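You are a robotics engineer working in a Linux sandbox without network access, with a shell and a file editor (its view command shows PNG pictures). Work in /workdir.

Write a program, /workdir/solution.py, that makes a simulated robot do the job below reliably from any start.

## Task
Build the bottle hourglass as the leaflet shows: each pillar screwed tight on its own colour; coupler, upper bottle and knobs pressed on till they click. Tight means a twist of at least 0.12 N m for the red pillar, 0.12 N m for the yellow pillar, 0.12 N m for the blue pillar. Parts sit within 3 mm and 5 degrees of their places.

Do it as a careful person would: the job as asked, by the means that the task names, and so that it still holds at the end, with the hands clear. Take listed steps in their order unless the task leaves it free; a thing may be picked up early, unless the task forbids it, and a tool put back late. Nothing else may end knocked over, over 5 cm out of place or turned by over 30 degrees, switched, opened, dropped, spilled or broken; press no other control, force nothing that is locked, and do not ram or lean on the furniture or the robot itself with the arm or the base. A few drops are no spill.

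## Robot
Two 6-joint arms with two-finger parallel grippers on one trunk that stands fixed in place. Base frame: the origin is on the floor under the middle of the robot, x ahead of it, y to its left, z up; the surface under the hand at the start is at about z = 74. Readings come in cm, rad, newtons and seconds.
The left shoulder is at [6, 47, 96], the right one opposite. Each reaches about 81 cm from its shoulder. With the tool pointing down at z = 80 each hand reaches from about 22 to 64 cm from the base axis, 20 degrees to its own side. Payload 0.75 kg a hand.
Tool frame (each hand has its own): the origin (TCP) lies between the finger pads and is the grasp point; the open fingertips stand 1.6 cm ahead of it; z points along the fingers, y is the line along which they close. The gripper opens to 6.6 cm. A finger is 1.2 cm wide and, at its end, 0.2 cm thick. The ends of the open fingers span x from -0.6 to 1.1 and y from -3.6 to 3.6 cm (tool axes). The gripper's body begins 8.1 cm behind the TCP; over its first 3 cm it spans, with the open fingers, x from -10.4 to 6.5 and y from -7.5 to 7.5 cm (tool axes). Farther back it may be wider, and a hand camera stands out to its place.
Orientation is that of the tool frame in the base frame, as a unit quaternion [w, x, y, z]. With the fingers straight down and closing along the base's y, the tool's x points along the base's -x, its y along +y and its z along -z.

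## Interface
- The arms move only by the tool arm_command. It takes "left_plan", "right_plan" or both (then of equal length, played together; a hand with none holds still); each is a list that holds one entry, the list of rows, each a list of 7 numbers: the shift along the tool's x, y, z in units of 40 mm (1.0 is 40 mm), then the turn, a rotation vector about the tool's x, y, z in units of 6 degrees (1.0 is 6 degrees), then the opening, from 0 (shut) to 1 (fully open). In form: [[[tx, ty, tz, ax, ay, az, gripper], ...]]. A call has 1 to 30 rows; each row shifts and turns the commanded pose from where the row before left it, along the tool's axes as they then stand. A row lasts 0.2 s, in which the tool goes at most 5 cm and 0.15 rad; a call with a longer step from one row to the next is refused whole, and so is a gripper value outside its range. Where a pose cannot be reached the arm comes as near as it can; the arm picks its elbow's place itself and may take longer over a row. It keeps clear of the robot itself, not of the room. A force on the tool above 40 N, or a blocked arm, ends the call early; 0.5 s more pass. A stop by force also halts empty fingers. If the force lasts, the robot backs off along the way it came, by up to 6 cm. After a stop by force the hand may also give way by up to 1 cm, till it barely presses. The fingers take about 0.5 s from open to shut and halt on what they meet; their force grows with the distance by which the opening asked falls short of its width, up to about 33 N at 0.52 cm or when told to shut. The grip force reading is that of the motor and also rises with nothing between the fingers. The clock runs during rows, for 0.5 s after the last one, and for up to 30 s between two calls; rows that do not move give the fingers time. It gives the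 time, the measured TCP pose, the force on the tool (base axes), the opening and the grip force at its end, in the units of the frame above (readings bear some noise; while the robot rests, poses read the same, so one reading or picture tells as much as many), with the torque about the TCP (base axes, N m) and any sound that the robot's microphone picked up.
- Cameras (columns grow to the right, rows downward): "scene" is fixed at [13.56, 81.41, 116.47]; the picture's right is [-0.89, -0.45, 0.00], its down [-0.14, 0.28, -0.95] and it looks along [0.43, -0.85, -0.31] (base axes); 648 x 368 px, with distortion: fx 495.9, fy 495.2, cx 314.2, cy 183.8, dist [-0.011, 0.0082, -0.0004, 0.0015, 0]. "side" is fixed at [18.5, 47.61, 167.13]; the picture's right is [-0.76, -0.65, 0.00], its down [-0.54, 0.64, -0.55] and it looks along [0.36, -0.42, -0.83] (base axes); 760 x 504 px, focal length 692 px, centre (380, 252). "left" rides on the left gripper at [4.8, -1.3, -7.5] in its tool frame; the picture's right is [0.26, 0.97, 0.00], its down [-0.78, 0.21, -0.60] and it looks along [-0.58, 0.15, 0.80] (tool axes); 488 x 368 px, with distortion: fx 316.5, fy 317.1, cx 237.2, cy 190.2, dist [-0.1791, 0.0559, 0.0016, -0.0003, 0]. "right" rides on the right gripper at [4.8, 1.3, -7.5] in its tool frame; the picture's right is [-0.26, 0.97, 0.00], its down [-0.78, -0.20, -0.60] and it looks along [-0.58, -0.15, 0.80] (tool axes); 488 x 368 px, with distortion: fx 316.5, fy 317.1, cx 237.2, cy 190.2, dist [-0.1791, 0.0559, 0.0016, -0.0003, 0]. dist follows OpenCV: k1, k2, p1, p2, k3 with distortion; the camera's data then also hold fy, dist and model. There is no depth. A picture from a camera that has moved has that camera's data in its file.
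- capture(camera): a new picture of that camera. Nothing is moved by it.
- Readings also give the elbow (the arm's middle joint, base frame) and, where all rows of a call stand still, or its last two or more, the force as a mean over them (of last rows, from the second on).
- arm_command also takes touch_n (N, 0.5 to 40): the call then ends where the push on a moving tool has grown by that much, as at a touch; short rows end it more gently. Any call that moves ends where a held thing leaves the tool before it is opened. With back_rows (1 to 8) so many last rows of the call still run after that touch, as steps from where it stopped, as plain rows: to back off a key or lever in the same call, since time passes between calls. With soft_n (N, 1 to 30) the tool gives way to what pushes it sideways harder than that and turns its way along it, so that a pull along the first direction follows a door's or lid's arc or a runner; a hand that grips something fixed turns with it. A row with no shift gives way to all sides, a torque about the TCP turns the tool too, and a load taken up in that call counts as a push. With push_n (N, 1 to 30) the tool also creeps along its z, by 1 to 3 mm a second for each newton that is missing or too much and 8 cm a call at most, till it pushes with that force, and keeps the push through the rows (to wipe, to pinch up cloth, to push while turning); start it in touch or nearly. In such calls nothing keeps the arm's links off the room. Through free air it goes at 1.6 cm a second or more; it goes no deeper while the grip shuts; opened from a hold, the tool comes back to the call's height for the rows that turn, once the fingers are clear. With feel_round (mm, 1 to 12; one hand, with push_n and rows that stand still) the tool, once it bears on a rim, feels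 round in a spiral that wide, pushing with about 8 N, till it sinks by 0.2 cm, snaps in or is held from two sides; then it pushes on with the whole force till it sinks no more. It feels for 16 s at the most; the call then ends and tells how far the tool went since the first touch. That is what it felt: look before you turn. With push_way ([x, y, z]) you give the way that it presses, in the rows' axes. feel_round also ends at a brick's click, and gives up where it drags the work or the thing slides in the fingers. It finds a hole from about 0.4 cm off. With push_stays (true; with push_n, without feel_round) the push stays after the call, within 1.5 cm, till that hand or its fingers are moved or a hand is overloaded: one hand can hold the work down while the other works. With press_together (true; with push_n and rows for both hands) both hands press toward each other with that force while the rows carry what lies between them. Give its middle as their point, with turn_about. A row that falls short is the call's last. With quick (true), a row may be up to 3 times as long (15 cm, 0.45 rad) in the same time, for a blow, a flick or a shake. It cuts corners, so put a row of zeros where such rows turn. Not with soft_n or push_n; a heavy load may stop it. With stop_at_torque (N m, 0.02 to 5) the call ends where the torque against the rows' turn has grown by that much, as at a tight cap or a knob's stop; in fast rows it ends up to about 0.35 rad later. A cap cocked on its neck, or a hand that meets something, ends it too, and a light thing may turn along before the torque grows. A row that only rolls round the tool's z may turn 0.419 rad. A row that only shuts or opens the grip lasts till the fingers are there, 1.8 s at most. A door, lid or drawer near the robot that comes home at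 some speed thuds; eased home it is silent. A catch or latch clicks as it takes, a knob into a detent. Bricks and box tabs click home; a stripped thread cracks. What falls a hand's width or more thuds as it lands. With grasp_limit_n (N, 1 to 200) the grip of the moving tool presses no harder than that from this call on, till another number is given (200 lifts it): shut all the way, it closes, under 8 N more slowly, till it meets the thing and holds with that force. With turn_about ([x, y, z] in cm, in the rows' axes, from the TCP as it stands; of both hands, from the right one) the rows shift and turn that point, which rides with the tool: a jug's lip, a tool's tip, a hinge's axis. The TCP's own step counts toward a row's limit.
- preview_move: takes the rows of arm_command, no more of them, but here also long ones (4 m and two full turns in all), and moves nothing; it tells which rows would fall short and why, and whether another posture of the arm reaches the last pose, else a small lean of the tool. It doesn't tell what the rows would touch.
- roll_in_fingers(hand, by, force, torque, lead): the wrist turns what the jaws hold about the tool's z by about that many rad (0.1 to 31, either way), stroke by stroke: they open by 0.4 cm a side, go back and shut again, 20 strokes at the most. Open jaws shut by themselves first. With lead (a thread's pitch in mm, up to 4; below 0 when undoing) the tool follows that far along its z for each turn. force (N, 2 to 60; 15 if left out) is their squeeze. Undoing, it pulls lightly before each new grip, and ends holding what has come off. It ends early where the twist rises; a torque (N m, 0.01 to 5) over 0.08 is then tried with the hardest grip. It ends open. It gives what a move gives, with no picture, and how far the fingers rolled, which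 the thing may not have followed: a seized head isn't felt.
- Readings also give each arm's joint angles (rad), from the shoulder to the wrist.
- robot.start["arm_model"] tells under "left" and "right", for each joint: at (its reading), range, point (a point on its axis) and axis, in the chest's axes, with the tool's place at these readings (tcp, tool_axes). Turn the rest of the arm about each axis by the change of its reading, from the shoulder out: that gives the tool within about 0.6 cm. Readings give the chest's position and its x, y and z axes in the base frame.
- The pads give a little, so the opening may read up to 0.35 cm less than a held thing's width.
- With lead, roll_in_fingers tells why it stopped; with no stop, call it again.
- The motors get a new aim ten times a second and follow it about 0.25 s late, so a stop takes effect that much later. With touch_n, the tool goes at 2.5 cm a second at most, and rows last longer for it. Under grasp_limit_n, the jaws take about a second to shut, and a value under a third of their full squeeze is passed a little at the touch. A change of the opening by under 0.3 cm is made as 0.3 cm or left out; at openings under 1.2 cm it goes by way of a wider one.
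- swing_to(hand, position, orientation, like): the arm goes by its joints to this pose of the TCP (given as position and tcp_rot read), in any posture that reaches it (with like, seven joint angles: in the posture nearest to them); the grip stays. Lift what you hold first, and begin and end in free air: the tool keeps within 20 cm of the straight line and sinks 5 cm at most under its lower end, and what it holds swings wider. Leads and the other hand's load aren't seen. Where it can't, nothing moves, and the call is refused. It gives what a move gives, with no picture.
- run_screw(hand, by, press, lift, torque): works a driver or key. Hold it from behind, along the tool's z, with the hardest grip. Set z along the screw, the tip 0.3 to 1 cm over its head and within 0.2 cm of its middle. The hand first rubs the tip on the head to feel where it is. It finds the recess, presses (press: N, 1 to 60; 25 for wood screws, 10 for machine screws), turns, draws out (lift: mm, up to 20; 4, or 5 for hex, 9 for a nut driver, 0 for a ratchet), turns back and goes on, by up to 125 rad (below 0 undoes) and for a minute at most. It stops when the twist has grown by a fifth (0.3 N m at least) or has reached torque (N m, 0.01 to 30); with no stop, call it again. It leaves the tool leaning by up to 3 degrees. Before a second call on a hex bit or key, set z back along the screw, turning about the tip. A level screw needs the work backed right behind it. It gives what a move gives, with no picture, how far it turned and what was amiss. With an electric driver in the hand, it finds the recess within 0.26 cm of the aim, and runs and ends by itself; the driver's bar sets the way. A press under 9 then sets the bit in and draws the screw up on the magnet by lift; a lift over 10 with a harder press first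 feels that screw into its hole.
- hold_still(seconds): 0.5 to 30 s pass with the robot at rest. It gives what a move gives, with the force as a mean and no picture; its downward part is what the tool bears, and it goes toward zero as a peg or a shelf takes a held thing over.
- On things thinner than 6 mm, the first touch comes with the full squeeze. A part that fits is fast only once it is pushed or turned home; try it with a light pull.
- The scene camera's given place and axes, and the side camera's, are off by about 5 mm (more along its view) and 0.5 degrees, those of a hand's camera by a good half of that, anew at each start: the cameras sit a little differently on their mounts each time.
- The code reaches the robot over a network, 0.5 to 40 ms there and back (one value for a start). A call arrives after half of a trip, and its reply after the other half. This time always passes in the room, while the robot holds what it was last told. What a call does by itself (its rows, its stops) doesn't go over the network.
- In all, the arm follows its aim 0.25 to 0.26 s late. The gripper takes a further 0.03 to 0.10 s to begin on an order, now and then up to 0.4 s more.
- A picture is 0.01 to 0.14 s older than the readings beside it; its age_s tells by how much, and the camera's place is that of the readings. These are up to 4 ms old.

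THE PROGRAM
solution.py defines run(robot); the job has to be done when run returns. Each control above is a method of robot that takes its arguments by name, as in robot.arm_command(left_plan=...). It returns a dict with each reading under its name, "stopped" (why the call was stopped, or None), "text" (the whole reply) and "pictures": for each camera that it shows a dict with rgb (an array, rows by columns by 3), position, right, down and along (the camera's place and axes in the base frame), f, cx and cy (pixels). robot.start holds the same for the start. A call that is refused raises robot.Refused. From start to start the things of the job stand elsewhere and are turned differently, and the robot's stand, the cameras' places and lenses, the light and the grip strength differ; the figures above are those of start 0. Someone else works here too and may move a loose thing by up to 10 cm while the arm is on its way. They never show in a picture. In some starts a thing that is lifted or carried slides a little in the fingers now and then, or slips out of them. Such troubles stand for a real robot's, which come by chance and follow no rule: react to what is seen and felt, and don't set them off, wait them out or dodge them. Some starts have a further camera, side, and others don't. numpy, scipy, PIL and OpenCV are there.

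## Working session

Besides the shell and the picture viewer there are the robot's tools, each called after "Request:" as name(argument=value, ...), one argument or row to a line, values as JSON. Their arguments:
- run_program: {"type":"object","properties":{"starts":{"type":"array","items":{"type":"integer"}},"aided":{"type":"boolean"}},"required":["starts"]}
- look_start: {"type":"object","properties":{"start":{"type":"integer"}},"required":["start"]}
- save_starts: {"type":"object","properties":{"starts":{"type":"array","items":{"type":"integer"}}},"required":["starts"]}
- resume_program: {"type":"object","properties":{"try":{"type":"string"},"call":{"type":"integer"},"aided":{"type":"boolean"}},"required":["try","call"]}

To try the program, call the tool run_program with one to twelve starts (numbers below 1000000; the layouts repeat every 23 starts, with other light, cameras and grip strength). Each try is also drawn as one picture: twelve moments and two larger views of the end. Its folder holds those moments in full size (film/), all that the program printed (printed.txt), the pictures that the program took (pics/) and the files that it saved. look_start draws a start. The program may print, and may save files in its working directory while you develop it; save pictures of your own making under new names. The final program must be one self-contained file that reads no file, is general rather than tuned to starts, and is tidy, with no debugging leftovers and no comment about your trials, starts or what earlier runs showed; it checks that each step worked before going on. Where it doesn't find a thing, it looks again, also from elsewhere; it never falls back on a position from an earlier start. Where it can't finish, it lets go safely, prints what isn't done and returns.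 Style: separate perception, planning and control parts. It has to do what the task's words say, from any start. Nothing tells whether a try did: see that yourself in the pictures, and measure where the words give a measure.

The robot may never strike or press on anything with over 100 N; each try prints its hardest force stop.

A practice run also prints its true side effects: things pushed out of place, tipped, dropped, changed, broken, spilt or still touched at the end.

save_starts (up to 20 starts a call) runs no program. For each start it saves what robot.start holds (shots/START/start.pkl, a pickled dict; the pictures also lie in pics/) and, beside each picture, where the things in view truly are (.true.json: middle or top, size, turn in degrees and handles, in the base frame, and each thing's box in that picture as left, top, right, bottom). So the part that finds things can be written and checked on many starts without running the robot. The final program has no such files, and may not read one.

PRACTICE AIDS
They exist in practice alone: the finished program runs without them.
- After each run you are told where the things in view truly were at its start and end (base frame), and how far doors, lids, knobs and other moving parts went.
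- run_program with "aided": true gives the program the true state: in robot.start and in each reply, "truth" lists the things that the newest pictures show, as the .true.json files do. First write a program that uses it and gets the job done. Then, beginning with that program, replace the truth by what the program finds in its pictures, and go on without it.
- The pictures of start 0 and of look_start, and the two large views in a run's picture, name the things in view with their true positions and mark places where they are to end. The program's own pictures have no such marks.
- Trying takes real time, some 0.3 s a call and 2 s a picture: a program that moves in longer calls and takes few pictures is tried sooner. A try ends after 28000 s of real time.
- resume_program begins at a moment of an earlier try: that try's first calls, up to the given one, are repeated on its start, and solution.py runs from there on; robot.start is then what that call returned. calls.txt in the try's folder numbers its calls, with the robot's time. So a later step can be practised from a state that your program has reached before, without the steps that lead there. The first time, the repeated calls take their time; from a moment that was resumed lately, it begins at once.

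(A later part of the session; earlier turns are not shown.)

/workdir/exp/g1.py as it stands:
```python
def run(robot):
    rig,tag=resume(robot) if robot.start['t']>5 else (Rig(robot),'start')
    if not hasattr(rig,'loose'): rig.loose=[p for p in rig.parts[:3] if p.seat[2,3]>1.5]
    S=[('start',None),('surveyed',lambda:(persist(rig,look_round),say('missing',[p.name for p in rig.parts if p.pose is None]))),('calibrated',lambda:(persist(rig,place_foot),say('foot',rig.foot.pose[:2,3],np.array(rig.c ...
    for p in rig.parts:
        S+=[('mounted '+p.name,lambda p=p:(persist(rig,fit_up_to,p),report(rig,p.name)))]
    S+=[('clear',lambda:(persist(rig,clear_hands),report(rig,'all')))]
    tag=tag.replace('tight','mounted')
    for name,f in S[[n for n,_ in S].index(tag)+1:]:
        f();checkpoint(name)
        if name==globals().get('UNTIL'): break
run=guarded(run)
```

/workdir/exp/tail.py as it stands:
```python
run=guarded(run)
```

```bash
cd /workdir && wc -l src/* && cat go.sh && ls runs | tail -5
```

```text
    19 src/00_head.py
    97 src/10_geometry.py
   214 src/20_shapes.py
   141 src/25_arm.py
    12 src/28_colours.py
   307 src/30_vision.py
    93 src/35_calibration.py
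   160 src/40_survey.py
   199 src/50_planning.py
   218 src/55_parts.py
   262 src/60_hand.py
    74 src/65_rig.py
   187 src/70_looking.py
   375 src/75_steps.py
  2358 total
#!/bin/bash
cd /workdir; cat src/[0-8]* exp/dev.py exp/g1.py exp/tail.py > solution.py; echo "UNTIL='$1'" >> solution.py; python -c "import solution"
050_start0
051_start0
052_start0
053_start0
054_start0
```

```bash
cd /workdir && cat src/75_steps.py
```

```text
# ======================================================================================
# The steps of the leaflet
# ======================================================================================

# Readings of the wrist, N m; up to 0.1 of them is its own friction.
SEATED_TWIST, TIGHT_TWIST = 0.17, 0.23


def look_round(rig):
    """Calibrates both arms on the foot and finds the trays and the parts."""
    for hand in rig.hands:
        if hand.pose[2, 3] < 106:
            hand.move(shifted(hand.pose, (107 - hand.pose[2, 3]) * UP))
    for hand in rig.hands:
        rig.park(hand.other)
        if calibrate(rig, hand, HIGH_VIEWS, 24) < 3:
            find_frame(rig, hand)
            calibrate(rig, hand, HIGH_VIEWS, 24)
    for hand in rig.hands:
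        survey(rig, hand)
    rig.unseen = []


def slide_foot(rig, hand):
    """Slides the foot by its middle hole along its path."""
    way = way_onto_foot(rig.space(hand, alone=True), rig.foot, [0], (74, 68, 62, 56, 50))
    rig.open(hand, 0)
    rig.travel(hand, way[-1], way)
    before = rig.foot.pose
    if share_found(sight_frame(rig, hand)[0]) < 0.45:
        raise Setback("the foot is no longer where it was")
    hand.go_in(way, rig.foot.pose @ inverse(before))
    if share_found(sight_frame(rig, hand)[0]) < UNSURE:
        raise Setback("the foot is no longer where it was")
    hole, path = transform(rig.foot.pose, UP * FOOT.height), foot_path(rig.foot, rig.things, rig.left.arm.shoulder)
    hand.land(shifted(hand.pose, hole - transform(hand.pose, FINGERTIPS)), FINGERTIPS, 0.8)
    start = hand.pose
    say('hole', transform(start, FINGERTIPS) - hole)
    if transform(start, FINGERTIPS)[2] > hole[2] - 0.2:
        raise Setback("the fingertips missed the hole in the foot")
    swivels = [about_z(heading([*spot, 0] - hand.arm.shoulder) - heading(hole - hand.arm.shoulder)) for spot in path]
    poses = [shifted(turned_about(start, hole, swivel), [*spot - hole[:2], 0]) for spot, swivel in zip(path, swivels)]
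    hand.way_out = [poses[-1], shifted(poses[-1], 4 * UP)]
    hand.move(*poses[3:], poses[-1], pace=0.6, force=5 * unit([*path[-1] - path[0], 0]) - 4 * UP)
    say('slid', transform(hand.pose, FINGERTIPS) - [*path[-1], hole[2]])
    hand.relax()
    rig.move_frame(shifted(rig.foot.pose, (transform(hand.pose, FINGERTIPS) - hole) * [1, 1, 0]))


def place_foot(rig):
    """Brings the foot to where the hands can work over it, and calibrates both arms there."""
    for _ in range(7):
        if np.linalg.norm(foot_path(rig.foot, rig.things, rig.left.arm.shoulder)[-1] - rig.foot.pose[:2, 3]) < 2:
            break
        hand = min(rig.hands, key=lambda hand: (hand.held is not None, np.linalg.norm(hand.arm.shoulder - rig.foot.middle)))
        try:
            slide_foot(rig, hand)
        except Setback as setback:
            print("Sliding the foot:", setback)
            say('SETBACK', setback)
        back_off(rig)
        find_frame(rig, hand)
    if len(rig.frame) == 1:
        for hand in rig.hands:
            calibrate(rig, hand, LOW_VIEWS, 16)


def release(hand, opening, way_out):
    hand.held = None
    hand.grip(opening)
    hand.way_out = hand.poses_at(way_out)
    hand.withdraw()


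def set_down(rig, hand, poses):
    """Rests the held part at the first of some poses that the hand can give it."""
    part, space, grip = hand.held, rig.space(hand, alone=True), Grip(inverse(hand.hold), hand.width, hand.width + 1.2)
    stance = next(filter(None, (resting_stance(space, part, pose, grip) for pose in poses)), None)
    if stance is None:
        raise NoWay(f"there is no place for the {part.name}")
    rig.travel(hand, stance.loaded[-1], stance.loaded + stance.empty)
    hand.go_in(stance.loaded)
    hand.move(shifted(hand.way_out[0], -0.15 * UP), pace=0.5, force=-UP)
    hand.relax()
    release(hand, grip.opening, stance.empty)


def put_away(rig, hand):
    if hand.held is not None:
        set_down(rig, hand, resting_places(rig.space(hand, alone=True), hand.held))


def take(rig, hand, part, transfer):
    """Grips a loose part and lifts it into free air."""
    stance, grip = transfer.stance, transfer.grip
    rig.open(hand, transfer.opening)
    rig.travel(hand, stance.empty[-1], stance.empty + stance.loaded)
    motion = sight_part(rig, hand, part)
    hand.go_in(stance.empty, motion)
    motion = sight_part(rig, hand, part) @ motion
    hand.home_in(hand.poses_at([stance.q], motion)[0], 0.1)
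    hand.grip(0)
    say('took', part.name, hand.width, grip.width, round(np.arcsin(-grip.pose[2, 2]) / DEG), stance.merit)
    if not max(grip.width - 0.5, 0.3 * grip.width) < hand.width < grip.width + 0.6:
        hand.grip(transfer.opening)
        raise Setback(f"the fingers missed the {part.name}")
    hand.held, hand.hold, hand.gripped = part, inverse(grip.pose), hand.width
    hand.way_out = hand.poses_at(stance.loaded, motion)
    hand.withdraw()


def pick(rig, hand, part):
    """Finds a loose part and takes it so that it can be seated; one that lies badly is first moved."""
    put_away(rig, hand)
    for _ in range(4):
        search(rig, hand, part)
        space = rig.space(hand, [part], alone=True)
        transfer = plan_transfer(space, part, rig.foot) or plan_transfer(space, part, rig.foot, GRAZING)
        if transfer is None:
            break
        take(rig, hand, part, transfer)
        if transfer.rest is None:
            return
        set_down(rig, hand, [transfer.rest])
    raise Setback(f"the {part.name} cannot be taken as it lies")


def target_of(rig, part):
    """The part's seat, over its base as that truly stands."""
    if part.base is rig.foot or part.shape is YOKE:
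        return rig.foot.pose @ part.seat
    return part.base.pose @ inverse(part.base.seat) @ part.seat


def bring(rig, hand, part):
    """Carries the held part to just over its seat; gives the stance there."""
    for _ in range(3):
        grip, space = Grip(inverse(hand.hold), hand.width, part.grips[0].opening), rig.space(hand, alone=True)
        stance = seating_stance(space, part, grip, rig.foot) or seating_stance(space, part, grip, rig.foot, GRAZING)
        if stance is None:
            put_away(rig, hand)
            raise Setback(f"the {part.name} cannot be seated as it is held")
        rig.travel(hand, stance.loaded[-1], stance.loaded + stance.empty)
        frame = sight_frame(rig, hand)[0]
        if len(frame.support) > 40 and share_found(frame) < UNSURE:
            find_frame(rig, hand.other)
            if len(rig.frame) <= 4:
                place_foot(rig)
            continue
        planned = hand.arm.true_pose(stance.q)
        motion = onto(planned @ hand.hold, shifted(rig.foot.pose @ part.seat, part.drop * UP), part.shape)
        change = difference(motion @ planned, planned)
        say('bring', change)
        if np.linalg.norm(change[:3]) < 0.6 and np.linalg.norm(change[3:]) < 0.1:
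            hand.way_out = hand.poses_at(stance.loaded, motion)
            over = hand.way_out[0][2, 3] + part.depth - part.drop + HOVER - 0.1
            hand.move(*[pose for pose in hand.way_out[::-1] if pose[2, 3] > over], pace=0.8)
            return stance
    raise Setback(f"the {part.name} was not brought to its seat")


def line_up(rig, hand, part, postures):
    """Measures the held part against its seat and turns it true, hovering."""
    bases = [part.base] * (part.base is not rig.foot)
    for _ in range(3):
        guesses = sight_frame(rig, hand, watch(rig, hand, postures), bases)
        postures.reverse()
        if min(share_found(guesses[0]), share_found(guesses[-1])) < UNSURE:
            raise Setback(f"the {part.name} is not seen over its seat")
        if bases and part.base is rig.frame[-1] and len(guesses[1].support) > 100 and share_found(guesses[1]) < 0.3:
            raise Setback(f"the {rig.frame.pop().name} has left its seat")
        motion = onto(part.pose, shifted(target_of(rig, part), (part.depth + HOVER) * UP), part.shape)
        if np.linalg.norm(turn_vector(motion[:3, :3])) < (0.12 if part.shape is KNOB else 0.06):
            return
        hand.move(motion @ hand.pose, pace=0.5)


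def enter(rig, hand, part):
    """Lowers the held part till it has begun to go on; where it rests on a rim, it is set down anew."""
    entry = onto(part.pose, shifted(target_of(rig, part), part.depth * UP), part.shape) @ hand.pose
    mouth, drift = hand.hold[:3, 3], np.zeros(3)
    for offset in at_height(np.vstack([np.zeros((3, 2)), circle(0.1, 4)]), 0):
        hand.land(shifted(entry, offset - drift), mouth, 0.45)
        miss = transform(hand.pose, mouth) - transform(entry, mouth)
        say('enter', offset, drift, miss)
        if miss[2] > 0.3:
            break
        if miss[2] > -0.25 and np.linalg.norm((miss - offset)[:2]) < 0.2:
            hand.work_in(shifted(entry, offset - drift - 0.4 * UP), mouth, 3, 0.5)
            say('stir', transform(hand.pose, mouth) - transform(entry, mouth), hand.force)
        if transform(hand.pose, mouth)[2] < transform(entry, mouth)[2] - 0.25:
            return
        drift += np.clip(4 * np.linalg.norm((miss - offset)[:2]), 0.4, 0.85) * (miss - offset) * [1, 1, 0]
    raise Setback(f"the {part.name} does not go onto its seat")


def press_home(rig, hand, part):
    """Pushes the held part down, harder and harder, till it clicks or is at its seat; tells whether it is."""
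    home = aim = onto(part.pose, shifted(target_of(rig, part), part.drop * UP), part.shape) @ hand.pose
    hand.heard = ""
    for force in np.arange(2, part.force + 1, 3):
        if force < 6:
            hand.work_in(aim, hand.hold[:3, 3], force, 0.3)
        else:
            hand.push(aim, force)
        miss = (hand.pose - home)[:3, 3]
        seated = "snap" in hand.heard or "click" in hand.heard if part.clicks else miss[2] < 0.15
        if seated or force + 3 > part.force: say('press', force, miss, hand.force, hand.width, hand.heard)
        if seated:
            break
        aim = shifted(aim, -0.7 * miss * [1, 1, 0])
        aim = shifted(home, np.clip((aim - home)[:3, 3], -0.5, 0.5))
    hand.relax()
    return seated


def true_up(rig, hand, part):
    """Sets the held top of the stack of bottles upright over the middle of the foot."""
    for _ in range(2):
        guesses = sight_frame(rig, hand, [hand.other.shoot()])
        seat = rig.foot.pose @ part.seat
        motion = onto(part.pose, shifted(seat, (part.pose - seat)[2, 3] * UP), part.shape)
        shift = np.linalg.norm(transform(motion, part.middle) - part.middle)
        say('true_up', transform(motion, part.middle) - part.middle, turn_vector(motion[:3, :3]))
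        if min(map(share_found, guesses)) < UNSURE or shift < 0.15 and tilt_of(motion) < 2.5 * DEG:
            return
        hand.work_in(motion @ hand.pose, hand.hold[:3, 3], 2, 0.2)
        hand.relax()


def sits(rig, hand, part, postures):
    """Whether a part of the frame is seen to sit at its seat; in doubt the other hand looks from elsewhere too."""
    pictures = []
    for q in postures or [hand.other.q]:
        part.pose = rig.foot.pose @ part.seat
        pictures += watch(rig, hand, [q])
        guess = sight_frame(rig, hand, pictures, [part])[1]
        off = inverse(rig.foot.pose @ part.seat) @ part.pose
        say('seated', part.name, share_found(guess), off[:3, 3], tilt_of(off) / DEG)
        if share_found(guess) > 0.42 and np.linalg.norm(off[:2, 3]) < 0.3 and off[2, 3] < 0.25 and tilt_of(off) < 4 * DEG:
            return True
    return False


def mount(rig, part):
    """Takes a part to its seat, presses it home, lets go and checks that it sits."""
    hand = rig.hand_for(part)
    if hand.held is not part:
        pick(rig, hand, part)
    stance = bring(rig, hand, part)
    postures = plan_watching(rig, hand)
    line_up(rig, hand, part, postures)
    enter(rig, hand, part)
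    home = press_home(rig, hand, part)
    if home and part.shape in (COUPLER, EMPTY_BOTTLE, UPPER_CUP):
        true_up(rig, hand, part)
    release(hand, part.grips[0].opening, stance.empty)
    rig.frame.append(part)
    seen = sits(rig, hand, part, postures)
    if not (home if part.clicks else seen):
        raise Setback(f"the {rig.frame.pop().name} does not sit")
    if not seen:
        part.pose = rig.foot.pose @ part.seat


def twist_stroke(hand, knurl, chunks, limit):
    """Takes the knurl anew and turns it clockwise, chunk by chunk, up to a twist; gives the greatest twist felt.

    The chunks are short, since a knurl that slips for long rolls out of the pads.
    """
    hand.home_in(make_pose(knurl, hand.arm.true_pose(hand.goal)[:3, :3]), 0.15)
    hand.grip(0, 22)
    width, peak = hand.width, 0.0
    if abs(width - 2.05) > 0.35:
        raise Setback("the fingers missed the knurl")
    for chunk in chunks:
        hand.roll(chunk)
        peak = max(peak, hand.twist)
        say('twist', hand.twist, hand.width, hand.pose[:3, 3] - knurl, round(hand.aim[5] - hand.q[5], 4))
        if peak > limit or hand.width < width - 0.15:
            break
    hand.grip(3.6)
    return peak


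def screw_in(hand, knurl):
    """Turns a pillar till it comes up hard, then slowly on till it is tight; tells whether it is."""
    for _ in range(7):
        hand.roll_to(-2.8)
        if twist_stroke(hand, knurl, [(0.4, 0.2, 0.1)] * 8, SEATED_TWIST) > SEATED_TWIST:
            hand.roll_to(-0.4)
            if twist_stroke(hand, knurl, [(0.08, 0.07)] * 5, TIGHT_TWIST + 0.05) > TIGHT_TWIST:
                return True
    return False


def tighten(rig, pillar):
    """Screws a pillar in from above, stroke by stroke, while the other hand holds the foot down."""
    hand, holder = rig.left, rig.right
    way = way_to_knurl(rig.space(hand, alone=True), pillar)
    swept = [body for roll in np.linspace(-2.8, 2.8, 8) for body in hand.arm.bodies(way[0] + np.eye(6)[5] * roll, 3.6)]
    room = Space(holder.arm, rig.space(holder, alone=True).bodies + swept + hand.arm.bodies(way[-1], 3.6))
    descent = way_onto_foot(room, rig.foot, (2.5, 4, 5), (30, 36, 27))
    rig.open(holder, 0)
    rig.travel(holder, descent[-1], descent)
    before = rig.foot.pose
    if share_found(sight_frame(rig, holder)[0]) < UNSURE:
        find_frame(rig, holder)
        raise Setback("the foot is no longer where it was")
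    holder.go_in(descent, rig.foot.pose @ inverse(before))
    holder.move(shifted(holder.pose, -0.8 * UP), pace=0.5, force=-14 * UP)
    say('holder', holder.force, transform(inverse(rig.foot.pose) @ holder.pose, FINGERTIPS))
    rig.move_frame(before)
    rig.open(hand, 3.6)
    rig.travel(hand, way[-1], first=False)
    hand.go_in(way, sight_part(rig, hand, pillar))
    sight_part(rig, hand, pillar)
    tight = screw_in(hand, transform(pillar.pose, KNURL))
    if tight:
        pillar.seat = make_pose([*pillar.seat[:2, 3], TIGHT_PILLAR])
        rig.loose.remove(pillar)
    pillar.pose = rig.foot.pose @ pillar.seat
    hand.roll_to(0)
    hand.withdraw()
    holder.move(holder.way_out[0], pace=0.5)
    sight_frame(rig, holder, [hand.shoot()])
    holder.withdraw()
    rig.park(holder)
    if not tight:
        raise Setback(f"the {pillar.name} does not get tight")


def back_off(rig):
    """Brings both hands into free air; fingers that hold something fixed let go first."""
    for hand in rig.hands:
        for _ in range(3):
            try:
                if hand.held is None and hand.width > hand.opening + 0.3:
                    hand.grip(hand.width + 1.0)
                hand.withdraw()
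                break
            except Setback as setback:
                print("Backing off:", setback)
                hand.way_out = [hand.pose, hand.pose @ make_pose([0, 0, -3])]
        hand.way_out = []


def persist(rig, step, *arguments, tries=6):
    """Does a step; after a setback the hands back off and it is begun anew."""
    for left in reversed(range(tries)):
        try:
            return step(rig, *arguments)
        except Setback as setback:
            print("Setback:", setback)
            say('RETRY', setback)
            back_off(rig)
            if not left:
                raise


def fit_up_to(rig, last):
    """Mounts and tightens whatever is not done yet, up to a part."""
    for part in rig.parts[:rig.parts.index(last) + 1]:
        if part not in rig.frame:
            mount(rig, part)
        if part in rig.loose:
            tighten(rig, part)


def clear_hands(rig):
    for hand in rig.hands:
        put_away(rig, hand)
        rig.park(hand)
```

```bash
cd /workdir && cat src/00_head.py src/65_rig.py src/70_looking.py exp/dev.py exp/g1.py exp/tail.py
```

```text
"""Builds the bottle hourglass of the leaflet with two soft-jointed arms and their hand cameras.

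Lengths are in cm and angles in rad. A pose is a 4 x 4 matrix in the base frame. The file has
five parts: geometry, models of the parts and the arms, perception, planning and control; the
steps of the leaflet come last.
"""
import contextlib
import copy
import functools
import itertools
from dataclasses import dataclass, field, replace

import cv2
import numpy as np
from scipy.linalg import block_diag
from scipy.ndimage import minimum_filter, uniform_filter1d
from scipy.spatial import ConvexHull, KDTree
from scipy.spatial.transform import Rotation



class Rig:
    """Both hands, and what is known of the things round them. The frame is the foot with all that is on it."""

    UNSEEN = Body("all that may stand on the table", box((18, 100), (-80, 80), (0, 99)), np.eye(4))

    def __init__(self, robot):
        self.left, self.right = self.hands = [Hand(robot, name, robot.start) for name in ("left", "right")]
        self.left.other, self.right.other = self.right, self.left
        self.calibration = Calibration([hand.arm for hand in self.hands])
        self.foot = Body("foot", FOOT)
        self.parts = leaflet(self.foot)
        self.frame, self.trays, self.unseen = [self.foot], [], [self.UNSEEN]
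        self.loose = [part for part in self.parts if part.shape in PILLARS.values()]

    @property
    def things(self):
        return [body for body in [self.foot, *self.trays, *self.parts] if body.pose is not None]

    def hand_for(self, part):
        return self.left if part.side == LEFT else self.right

    def space(self, hand, without=(), alone=False):
        things = [body for body in self.things if body is not hand.held and body not in without]
        things += [Body("cage", CAGE, self.foot.pose)] * (len(self.frame) > 2)
        return Space(hand.arm, ROOM + self.unseen + things + ([] if alone else hand.other.bodies()))

    def travel(self, hand, q, beyond=(), first=True):
        """Swings a hand through free air to a posture.

        If it has the first right, the other one makes way, also for the postures beyond.
        """
        if first and Space(hand.arm, hand.other.bodies()).gaps([q, *beyond], hand.load, False).min() < Space.FAR:
            self.park(hand.other)
        route = self.space(hand).route(hand.goal, q, hand.load)
        if route is None and first:
            self.park(hand.other)
            route = self.space(hand).route(hand.goal, q, hand.load)
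        if route is None:
            raise NoWay(f"there is no free way for the {hand.name} hand")
        for posture in route:
            hand.swing(posture)

    def park(self, hand):
        spot = np.array([30, 33 * hand.arm.side, 108])
        q = hand.arm.nearest_posture(make_pose(spot, leaning(heading(spot - hand.arm.shoulder), 70 * DEG)), np.zeros(6))
        hand.withdraw()
        if np.abs(q - hand.goal).max() > 0.1:
            self.travel(hand, q, first=False)

    def open(self, hand, opening=Hand.FULL_OPENING):
        """Sets the opening of empty fingers, at a place where they have the room."""
        if hand.held is None and opening != hand.opening:
            if self.space(hand).gaps([hand.q], Load(opening))[0] < 1.2:
                self.park(hand)
            hand.grip(opening)

    def view(self, hand, target, distance, swerve=0, elevation=60, roll=0):
        """A picture of a place, or None if the hand cannot take it so."""
        self.open(hand)
        q = nearest_view(self.space(hand, alone=True), np.array(target, float), distance, swerve, elevation, roll, hand.load)
        if q is None:
            return None
        try:
            self.travel(hand, q)
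        except NoWay:
            return None
        return hand.shoot()

    def move_frame(self, foot_pose):
        motion = foot_pose @ np.linalg.inv(self.foot.pose)
        for body in self.frame:
            body.pose = motion @ body.pose


HIGH_VIEWS = ((0, 55, 0), (30, 50, 40), (0, 65, 90), (20, 70, 150), (0, 40, 0), (-30, 50, -40), (0, 65, -90))
LOW_VIEWS = ((0, 45, 0), (40, 35, 20), (-30, 35, -20), (0, 55, 90), (10, 70, -140), (0, 70, 150))
CLOSE_VIEWS = ((25, 45, 0), (-25, 45, 0), (0, 60, 0), (0, 35, 0), (0, 75, 150), (50, 35, 0), (-50, 35, 0))
ROUND_VIEWS = ((55, 35, 0), (-55, 35, 0), (0, 80, 150))
UNSURE = 0.36
OWN_CAMERA = np.array([0.01] * 3 + [0.02 * DEG] * 3)


def calibrate(rig, hand, views, distance, moved=False):
    """Looks at the foot from several sides, which tells where it is and how the arm errs; gives the sightings' count."""
    foot, calibration, count = rig.foot, rig.calibration, 0
    for view in views:
        picture = rig.view(hand, [50, -4, 76] if foot.pose is None else foot.middle, distance, *view)
        pose = None if picture is None else find_foot(picture, [])
        if pose is None:
            continue
        if foot.pose is None:
            foot.pose = pose
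        if not calibration.places or moved or np.linalg.norm((pose - calibration.foot_pose)[:3, 3]) > 4:
            calibration.new_place(pose)
            moved = False
        rig.move_frame(pose)
        count += calibration.add(picture, [foot], rig.frame)
        rig.move_frame(calibration.foot_pose)
    return count


def find_frame(rig, hand):
    """Looks for the frame till it is seen, farther and farther from where it last stood."""
    if calibrate(rig, hand, HIGH_VIEWS[:2], 24, moved=True):
        return
    for target in itertools.product((50, 34, 62), (0, -18, 18), [TABLE]):
        picture = rig.view(hand, target, 30)
        pose = None if picture is None else find_foot(picture, [])
        if pose is not None:
            rig.foot.pose = pose if rig.foot.pose is None else rig.foot.pose
            rig.move_frame(pose)
            if calibrate(rig, hand, HIGH_VIEWS[:2], 24, moved=True):
                return
    raise Setback("the foot is not to be seen")


def overview(rig, hand, area, swerve=0):
    """Pictures that cover an area of the table."""
    ticks = [np.linspace(low + 7, high - 7, int((high - low) / 17) + 1) for low, high in area]
    pictures = []
    for k, x in enumerate(ticks[0]):
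        for y in ticks[1][::1 - 2 * (k % 2)]:
            reach = np.hypot(x - hand.arm.shoulder[0], y - hand.arm.shoulder[1])
            pictures.append(rig.view(hand, [x, y, 75], 28, swerve, np.clip(112 - reach, 42, 75) - abs(swerve) / 3))
    return [picture for picture in pictures if picture is not None]


def survey(rig, hand):
    """Finds the tray and the parts on a hand's side."""
    side = hand.arm.side
    area, tray = [(31, 71), sorted((2 * side, 50 * side))], []
    missing = [part for part in rig.parts if part.side == side]
    for swerve in (0, 25, -25):
        pictures = overview(rig, hand, area, swerve)
        if not tray:
            tray = find_tray(pictures, side, rig.things)
            rig.trays += tray
        find_parts(pictures, missing, area, rig.things)
        missing = [part for part in missing if part.pose is None]
        if tray and not missing:
            break


def look_closely(rig, hand, part):
    """Whether a loose part is where it was thought to be; if so, its pose is now known closely."""
    def take(views, count):
        shots = (rig.view(hand, part.middle, 11 + 0.7 * part.shape.height, *view) for view in views)
        return list(itertools.islice(filter(None, shots), count))

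    pictures = take(CLOSE_VIEWS, 2)
    found = len(pictures) > 0 and examine(pictures, part, rig.things) > 0.45
    if found and part.shape is KNOB and tilt_of(part.pose) > 0.1:
        found = examine(pictures + take(ROUND_VIEWS, 3), part, rig.things) > 0.45
    return found


def search(rig, hand, part):
    """Finds a loose part: where it was last seen, round that place, or anywhere."""
    areas = [[(24, 72), sorted((-6 * part.side, 50 * part.side))], [(24, 72), (-26, 26)]]
    if part.pose is not None:
        if look_closely(rig, hand, part):
            return
        areas.insert(0, [(middle - 16, middle + 16) for middle in part.middle[:2]])
    for area, swerve in zip(areas + areas, [0] * len(areas) + [25] * len(areas)):
        part.pose = None
        rig.unseen = [Body("the lost part", box((18, 100), (-80, 80), (0, TRAY_FLOOR + part.shape.height)), np.eye(4))]
        try:
            pictures = overview(rig, hand, area, swerve)
        finally:
            rig.unseen = []
        find_parts(pictures, [part], area, rig.things)
        if part.pose is not None and look_closely(rig, hand, part):
            return
    part.pose = None
    raise Setback(f"the {part.name} is not to be seen")


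def sight_part(rig, hand, part):
    """Finds a loose part just ahead of the fingers; gives the motion by which it is off."""
    before, guess = part.pose, Guess([part], np.array([0.4, 0.4, 0.12, 0.01, 0.01, 0.02]))
    picture = hand.shoot()
    for reach in (28, 2):
        Fit([picture], [guess], rig.things, OWN_CAMERA).run(reach)
    if share_found(guess) < 0.35:
        raise Setback(f"the {part.name} is no longer where it was")
    return part.pose @ inverse(before)


def find_in_fingers(pictures, hand, things, spread):
    """Tries the held part turned in the fingers and slid down in them, and keeps what suits the pictures best."""
    part, pinch, axes = hand.held, transform(hand.pose, FINGERTIPS), hand.pose[:3, :3]
    down, start = unit(axes[:, 1] * axes[2, 1] - UP), hand.pose @ hand.hold
    trials = [Guess([Body(part.name, part.shape, shifted(turned_about(start, pinch, turn(axes[:, 1] * angle * DEG)), slide * down))],
                    spread, pinch, axes)
              for angle in (0, -7, 7, -15, 15, -26, 26) for slide in np.arange(0, part.shape.height / 7, 0.8)]
    for guess in trials:
        copies = [copy.copy(picture) for picture in pictures]
        for reach in (16, 2):
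            Fit(copies, [guess], [body for body in things if body is not part], OWN_CAMERA).run(reach)
    part.pose = max(trials, key=lambda guess: np.sum(guess.support - 0.35)).bodies[0].pose


def sight_frame(rig, hand, watched=(), loose=()):
    """Measures the frame, loose parts on it and what the hand holds, all as they lie to that hand.

    `watched` are pictures by the other hand. It gives the guesses, the frame's first.
    """
    pictures = [hand.shoot(), *watched]
    cameras = np.array([OWN_CAMERA] + [1.5 * Fit.CAMERA_SPREAD] * len(watched))
    rig.move_frame(make_pose([*rig.foot.pose[:2, 3], TABLE], about_z(heading(rig.foot.pose[:, 0]))))
    guesses = [Guess(list(rig.frame), np.array([0.35, 0.35, 0.1, 0.003, 0.003, 0.03]))]
    held = []
    if hand.held is not None:
        turns = [0.02, 0.06, 0.02] if hand.held.shape is not KNOB else [0.1 if watched else 0.003] * 3
        held = [Guess([hand.held], np.array([0.2, 0.05, 0.2, *turns]), hand.pose[:3, 3], hand.pose[:3, :3])]
    for reach in (28, 2):
        Fit(pictures, guesses + held, rig.things, cameras).run(reach)
    if held and share_found(held[0]) < 0.5:
        say('find_in_fingers', share_found(held[0]))
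        find_in_fingers(pictures, hand, rig.things, held[0].spread)
        Fit(pictures, guesses + held, rig.things, cameras).run(2)
    if loose:
        guesses[0].bodies = [body for body in rig.frame if body not in loose]
        guesses += [Guess([body], np.array([0.15, 0.15, 0.3, 0.02, 0.02, 0.02])) for body in loose]
        Fit(pictures, guesses + held, rig.things, cameras).run(12)
    if held and share_found(held[0]) > UNSURE:
        hand.hold = inverse(hand.pose) @ hand.held.pose
    say('sight', [(len(g.support), round(float(share_found(g)), 2)) for g in guesses + held])
    return guesses + held


def watch(rig, hand, postures):
    """Pictures by the other hand, from those of the postures that it can reach while this one keeps still."""
    pictures = []
    for q in postures:
        try:
            rig.travel(hand.other, q, first=False)
        except NoWay:
            continue
        pictures.append(hand.other.shoot())
    return pictures


def plan_watching(rig, hand):
    """Where the other hand can watch the lower end of the held part without standing in this one's way out.

    A knob is watched from below, since only its hole shows how it leans.
    """
    rig.open(hand.other)
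    part, far = hand.held, hand.arm.nearest_posture(hand.way_out[-1], hand.q)
    room = rig.space(hand.other).bodies + ([] if far is None else hand.arm.bodies(far, hand.FULL_OPENING))
    rim = transform(part.pose, part.shape.points[part.shape.points[:, 2] < 1.1])
    occluders = hand.bodies() + opaque([body for body in rig.things if body is not part])
    for elevations in [(-30, -18)] * (part.shape is KNOB) + [(15, 30, 45)]:
        postures = watching_postures(Space(hand.other.arm, room), np.vstack([rim, rim - 0.4 * UP]), occluders,
                                     hand.other.load, elevations)
        if postures:
            break
    return postures


import pickle,io,os,traceback,time
np.set_printoptions(precision=2,suppress=True,linewidth=200)
class DEV: rig=None;robot=None;f=None;npic=0;names=None
def _names():
    if DEV.names is None:
        N={}
        for k,v in list(globals().items()):
            if isinstance(v,(Lathe,Plate,Convex)): N['S:'+k]=v
        for k,v in PILLARS.items(): N['P:'+k]=v
        for k,sd in (('FRAME_TRAY',1),('BOTTLE_TRAY',-1)):
            for i,b in enumerate(TRAY_FITTINGS[sd]): N['T:%s%d'%(k,i)]=b.shape
        for k,v in list(globals().items()):
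            if isinstance(v,type) and v.__module__==Hand.__module__: N['C:'+k]=v
        N['U']=Rig.UNSEEN;DEV.names=N
    return DEV.names
class _P(pickle.Pickler):
    def persistent_id(s,o):
        if o is DEV.robot and o is not None: return 'robot'
        if isinstance(o,Gripper): return 'G:%d'%o.side
        return s.ids.get(id(o))
class _U(pickle.Unpickler):
    def persistent_load(s,k):
        if k=='robot': return DEV.robot
        if k[:2]=='G:': return Gripper(int(k[2:]))
        return _names()[k]
def dumps(o):
    b=io.BytesIO();p=_P(b);p.ids={id(v):k for k,v in _names().items()};p.dump(o);return b.getvalue()
def loads(b): return _U(io.BytesIO(b)).load()
def note(**e):
    if DEV.f is None: DEV.f=open('log.pkl','wb')
    pickle.dump(e,DEV.f);DEV.f.flush()
def say(*a): note(kind='say',text=' '.join(str(x) for x in a),t=DEV.rig.left.reply['t'] if DEV.rig else 0)
_call=Hand.call
def _logged(self,control,**a):
    try: _call(self,control,**a)
    except Setback as e: say('SETBACK',e);raise
    finally:
        self.reply={k:v for k,v in self.reply.items() if k not in('pictures','truth','arm_model')};self.other.reply=self.reply
        note(kind='swing' if 'position' in a else 'rows',h=self.name,q=self.q,qc=self.q if 'position' in a else self.aim,goal=self.goal,pose=self.pose,r=self.reply)
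Hand.call=_logged
_shoot=Hand.shoot
def _shot(self):
    cap=self.robot.capture;got={}
    class Spy:
        Refused=self.robot.Refused
        def capture(s,**a): got.update(cap(**a));return got
    r,self.robot=self.robot,Spy()
    try: P=_shoot(self)
    finally: self.robot=r
    P.index=DEV.npic;P.truth=DEV.truth=got.get('truth');d=got['pictures'][self.name]
    for h in DEV.rig.hands: h.reply={k:v for k,v in h.reply.items() if k not in('pictures','truth','arm_model')}
    note(kind='pic',index=DEV.npic,h=self.name,t=self.reply['t'],pic={k:v for k,v in d.items() if k!='rgb'},truth=got.get('truth'),rig=dumps(DEV.rig));DEV.npic+=1
    return P
Hand.shoot=_shot
_init=Rig.__init__
def _rinit(self,robot):
    DEV.robot=robot;_init(self,robot);DEV.rig=self
Rig.__init__=_rinit
def checkpoint(tag,obj=None): note(kind='state',tag=tag,t=DEV.rig.left.reply['t'],rig=dumps(DEV.rig),obj=dumps(obj))
def read_log(run):
    f=open(f'/workdir/runs/{run}/log.pkl','rb');o=[]
    while True:
        try: o.append(pickle.load(f))
        except EOFError: return o
def restore(robot,run):
    DEV.robot=robot;e=[e for e in read_log(run) if 'rig' in e and e['t']<=robot.start['t']+0.01][-1]
    rig=DEV.rig=loads(e['rig'])
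    for h in rig.hands: h.take_readings(robot.start)
    print('restored',e['kind'],e.get('tag'),e['t'],robot.start['t']);return rig
def tr(truth,name,near=None):
    c=[t for t in truth or [] if name in t['name']]
    if near is not None: c.sort(key=lambda t:np.linalg.norm(np.array(t['centre'])-near))
    return c and (np.array(c[0]['centre']),c[0]['tilt'],c[0]['yaw'])
def true_bodies(truth,M):
    B=[]
    for t in truth:
        n=t['name'];c=np.array(t['centre'],float);R=about_z((t["yaw"]-90*(3<t["tilt"]<177))*DEG)@about_y(t["tilt"]*DEG)
        sh=PILLARS[n.split()[0]] if 'pillar' in n else {'hourglass foot':FOOT,'brass collar':COLLAR,'three-armed yoke':YOKE,'cork cup':LOWER_CUP if t['tilt']<90 else UPPER_CUP,'sand-filled mini bottle':SAND_BOTTLE,'ball knob':KNOB,'neck coupler':COUPLER,'empty mini bottle':EMPTY_BOTTLE}[n]
        if sh is UPPER_CUP: R=R@about_y(np.pi)
        if sh in(FOOT,YOKE): R=R@about_z(np.pi/2)
        if sh is YOKE: c=c-1.3*R[:,0]
        b=Body(n,sh,M@make_pose(c-R[:,2]*sh.height/2,R));b.tilted=R[2,2]<0.99;B.append(b)
    return B
def truth0(s):
    import glob,json
    o={}
    for f in glob.glob(f'/workdir/shots/{s}/pics/*.true.json'):
        for t in json.load(open(f))['things']: o[t['name'],tuple(t['centre'])]=t
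    return list(o.values())
def alignment(rig,start):
    f=tr(truth0(start%23),'foot');p=rig.calibration.places[0];d=wrapped(p[2]-(f[2]+90)*DEG)
    return make_pose([*p[:2],0],about_z(0.5*d))@make_pose([-f[0][0],-f[0][1],0])
def guarded(f):
    def run(robot):
        try: f(robot)
        except Exception as e:
            tb=traceback.format_exc();say('EXC',tb[-420:].replace('\n',' / '))
        say('cpu',time.process_time());checkpoint('end')
    return run
def restore_at(robot,run):
    rig=restore(robot,run)
    for e in read_log(run):
        if 'r' in e and e['r']['t']<=robot.start['t']+0.05: h=getattr(rig,e['h']);h.aim,h.goal=e['qc'],e['goal']
    return rig
def report(rig,tag):
    t=DEV.robot.capture(camera='scene').get('truth') or [];note(kind='capture')
    f=tr(t,'foot');say('TRUTH',tag,f,[(x['name'][:8],(np.array(x['centre'])-f[0]).round(2).tolist(),x['tilt'])+(x['yaw']-f[2],)*('pillar' in x['name']) for x in t if f and np.linalg.norm(np.array(x['centre'])[:2]-f[0][:2])<8 and 'foot' not in x['name'] and (tag=='all' or any(w in x['name'] for w in tag.split()[:2] if len(w)>2))])
def resume(robot):
    import glob
    DEV.robot=robot;C=[]
    for d in sorted(glob.glob('/workdir/runs/*'))[::-1]:
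        if not os.path.exists(d+'/log.pkl') or int(os.path.basename(d)[:3])<28: continue
        try: L=read_log(os.path.basename(d))
        except Exception: continue
        for e in L:
            if e['kind']=='state' and abs(e['t']-robot.start['t'])<2.5 and e['tag']!='end':
                rig=loads(e['rig']);C.append((max(np.abs(np.delete(robot.start[h.name+'_joint angles'],2)-h.q).max() for h in rig.hands),len(C),d,e['tag'],rig))
        if C and min(C)[0]<0.004: break
    miss,_,d,tag,rig=min(C);DEV.rig=rig;print('resumed',d,tag,round(miss,4));assert miss<0.05
    for h in rig.hands: h.take_readings(robot.start)
    for h in rig.hands:
        if h.play.terms.shape[1]==4: o=h.play;h.play=JointPlay(h.arm);h.play.terms[:,:4]=o.terms;h.play.covariance[:,:4,:4]=o.covariance
    for old,new in zip(rig.parts,leaflet(rig.foot)):
        for k in ('grips','depth','force','clicks','lean','drop','handles')+('seat',)*(old not in rig.frame): setattr(old,k,getattr(new,k))
    return rig,tag
def run(robot):
    rig,tag=resume(robot) if robot.start['t']>5 else (Rig(robot),'start')
    if not hasattr(rig,'loose'): rig.loose=[p for p in rig.parts[:3] if p.seat[2,3]>1.5]
    S=[('start',None),('surveyed',lambda:(persist(rig,look_round),say('missing',[p.name for p in rig.parts if p.pose is None]))),('calibrated',lambda:(persist(rig,place_foot),say('foot',rig.foot.pose[:2,3],np.array(rig.calibration.surprises).round(0))))]
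    for p in rig.parts:
        S+=[('mounted '+p.name,lambda p=p:(persist(rig,fit_up_to,p),report(rig,p.name)))]
    S+=[('clear',lambda:(persist(rig,clear_hands),report(rig,'all')))]
    tag=tag.replace('tight','mounted')
    for name,f in S[[n for n,_ in S].index(tag)+1:]:
        f();checkpoint(name)
        if name==globals().get('UNTIL'): break
run=guarded(run)
run=guarded(run)
```

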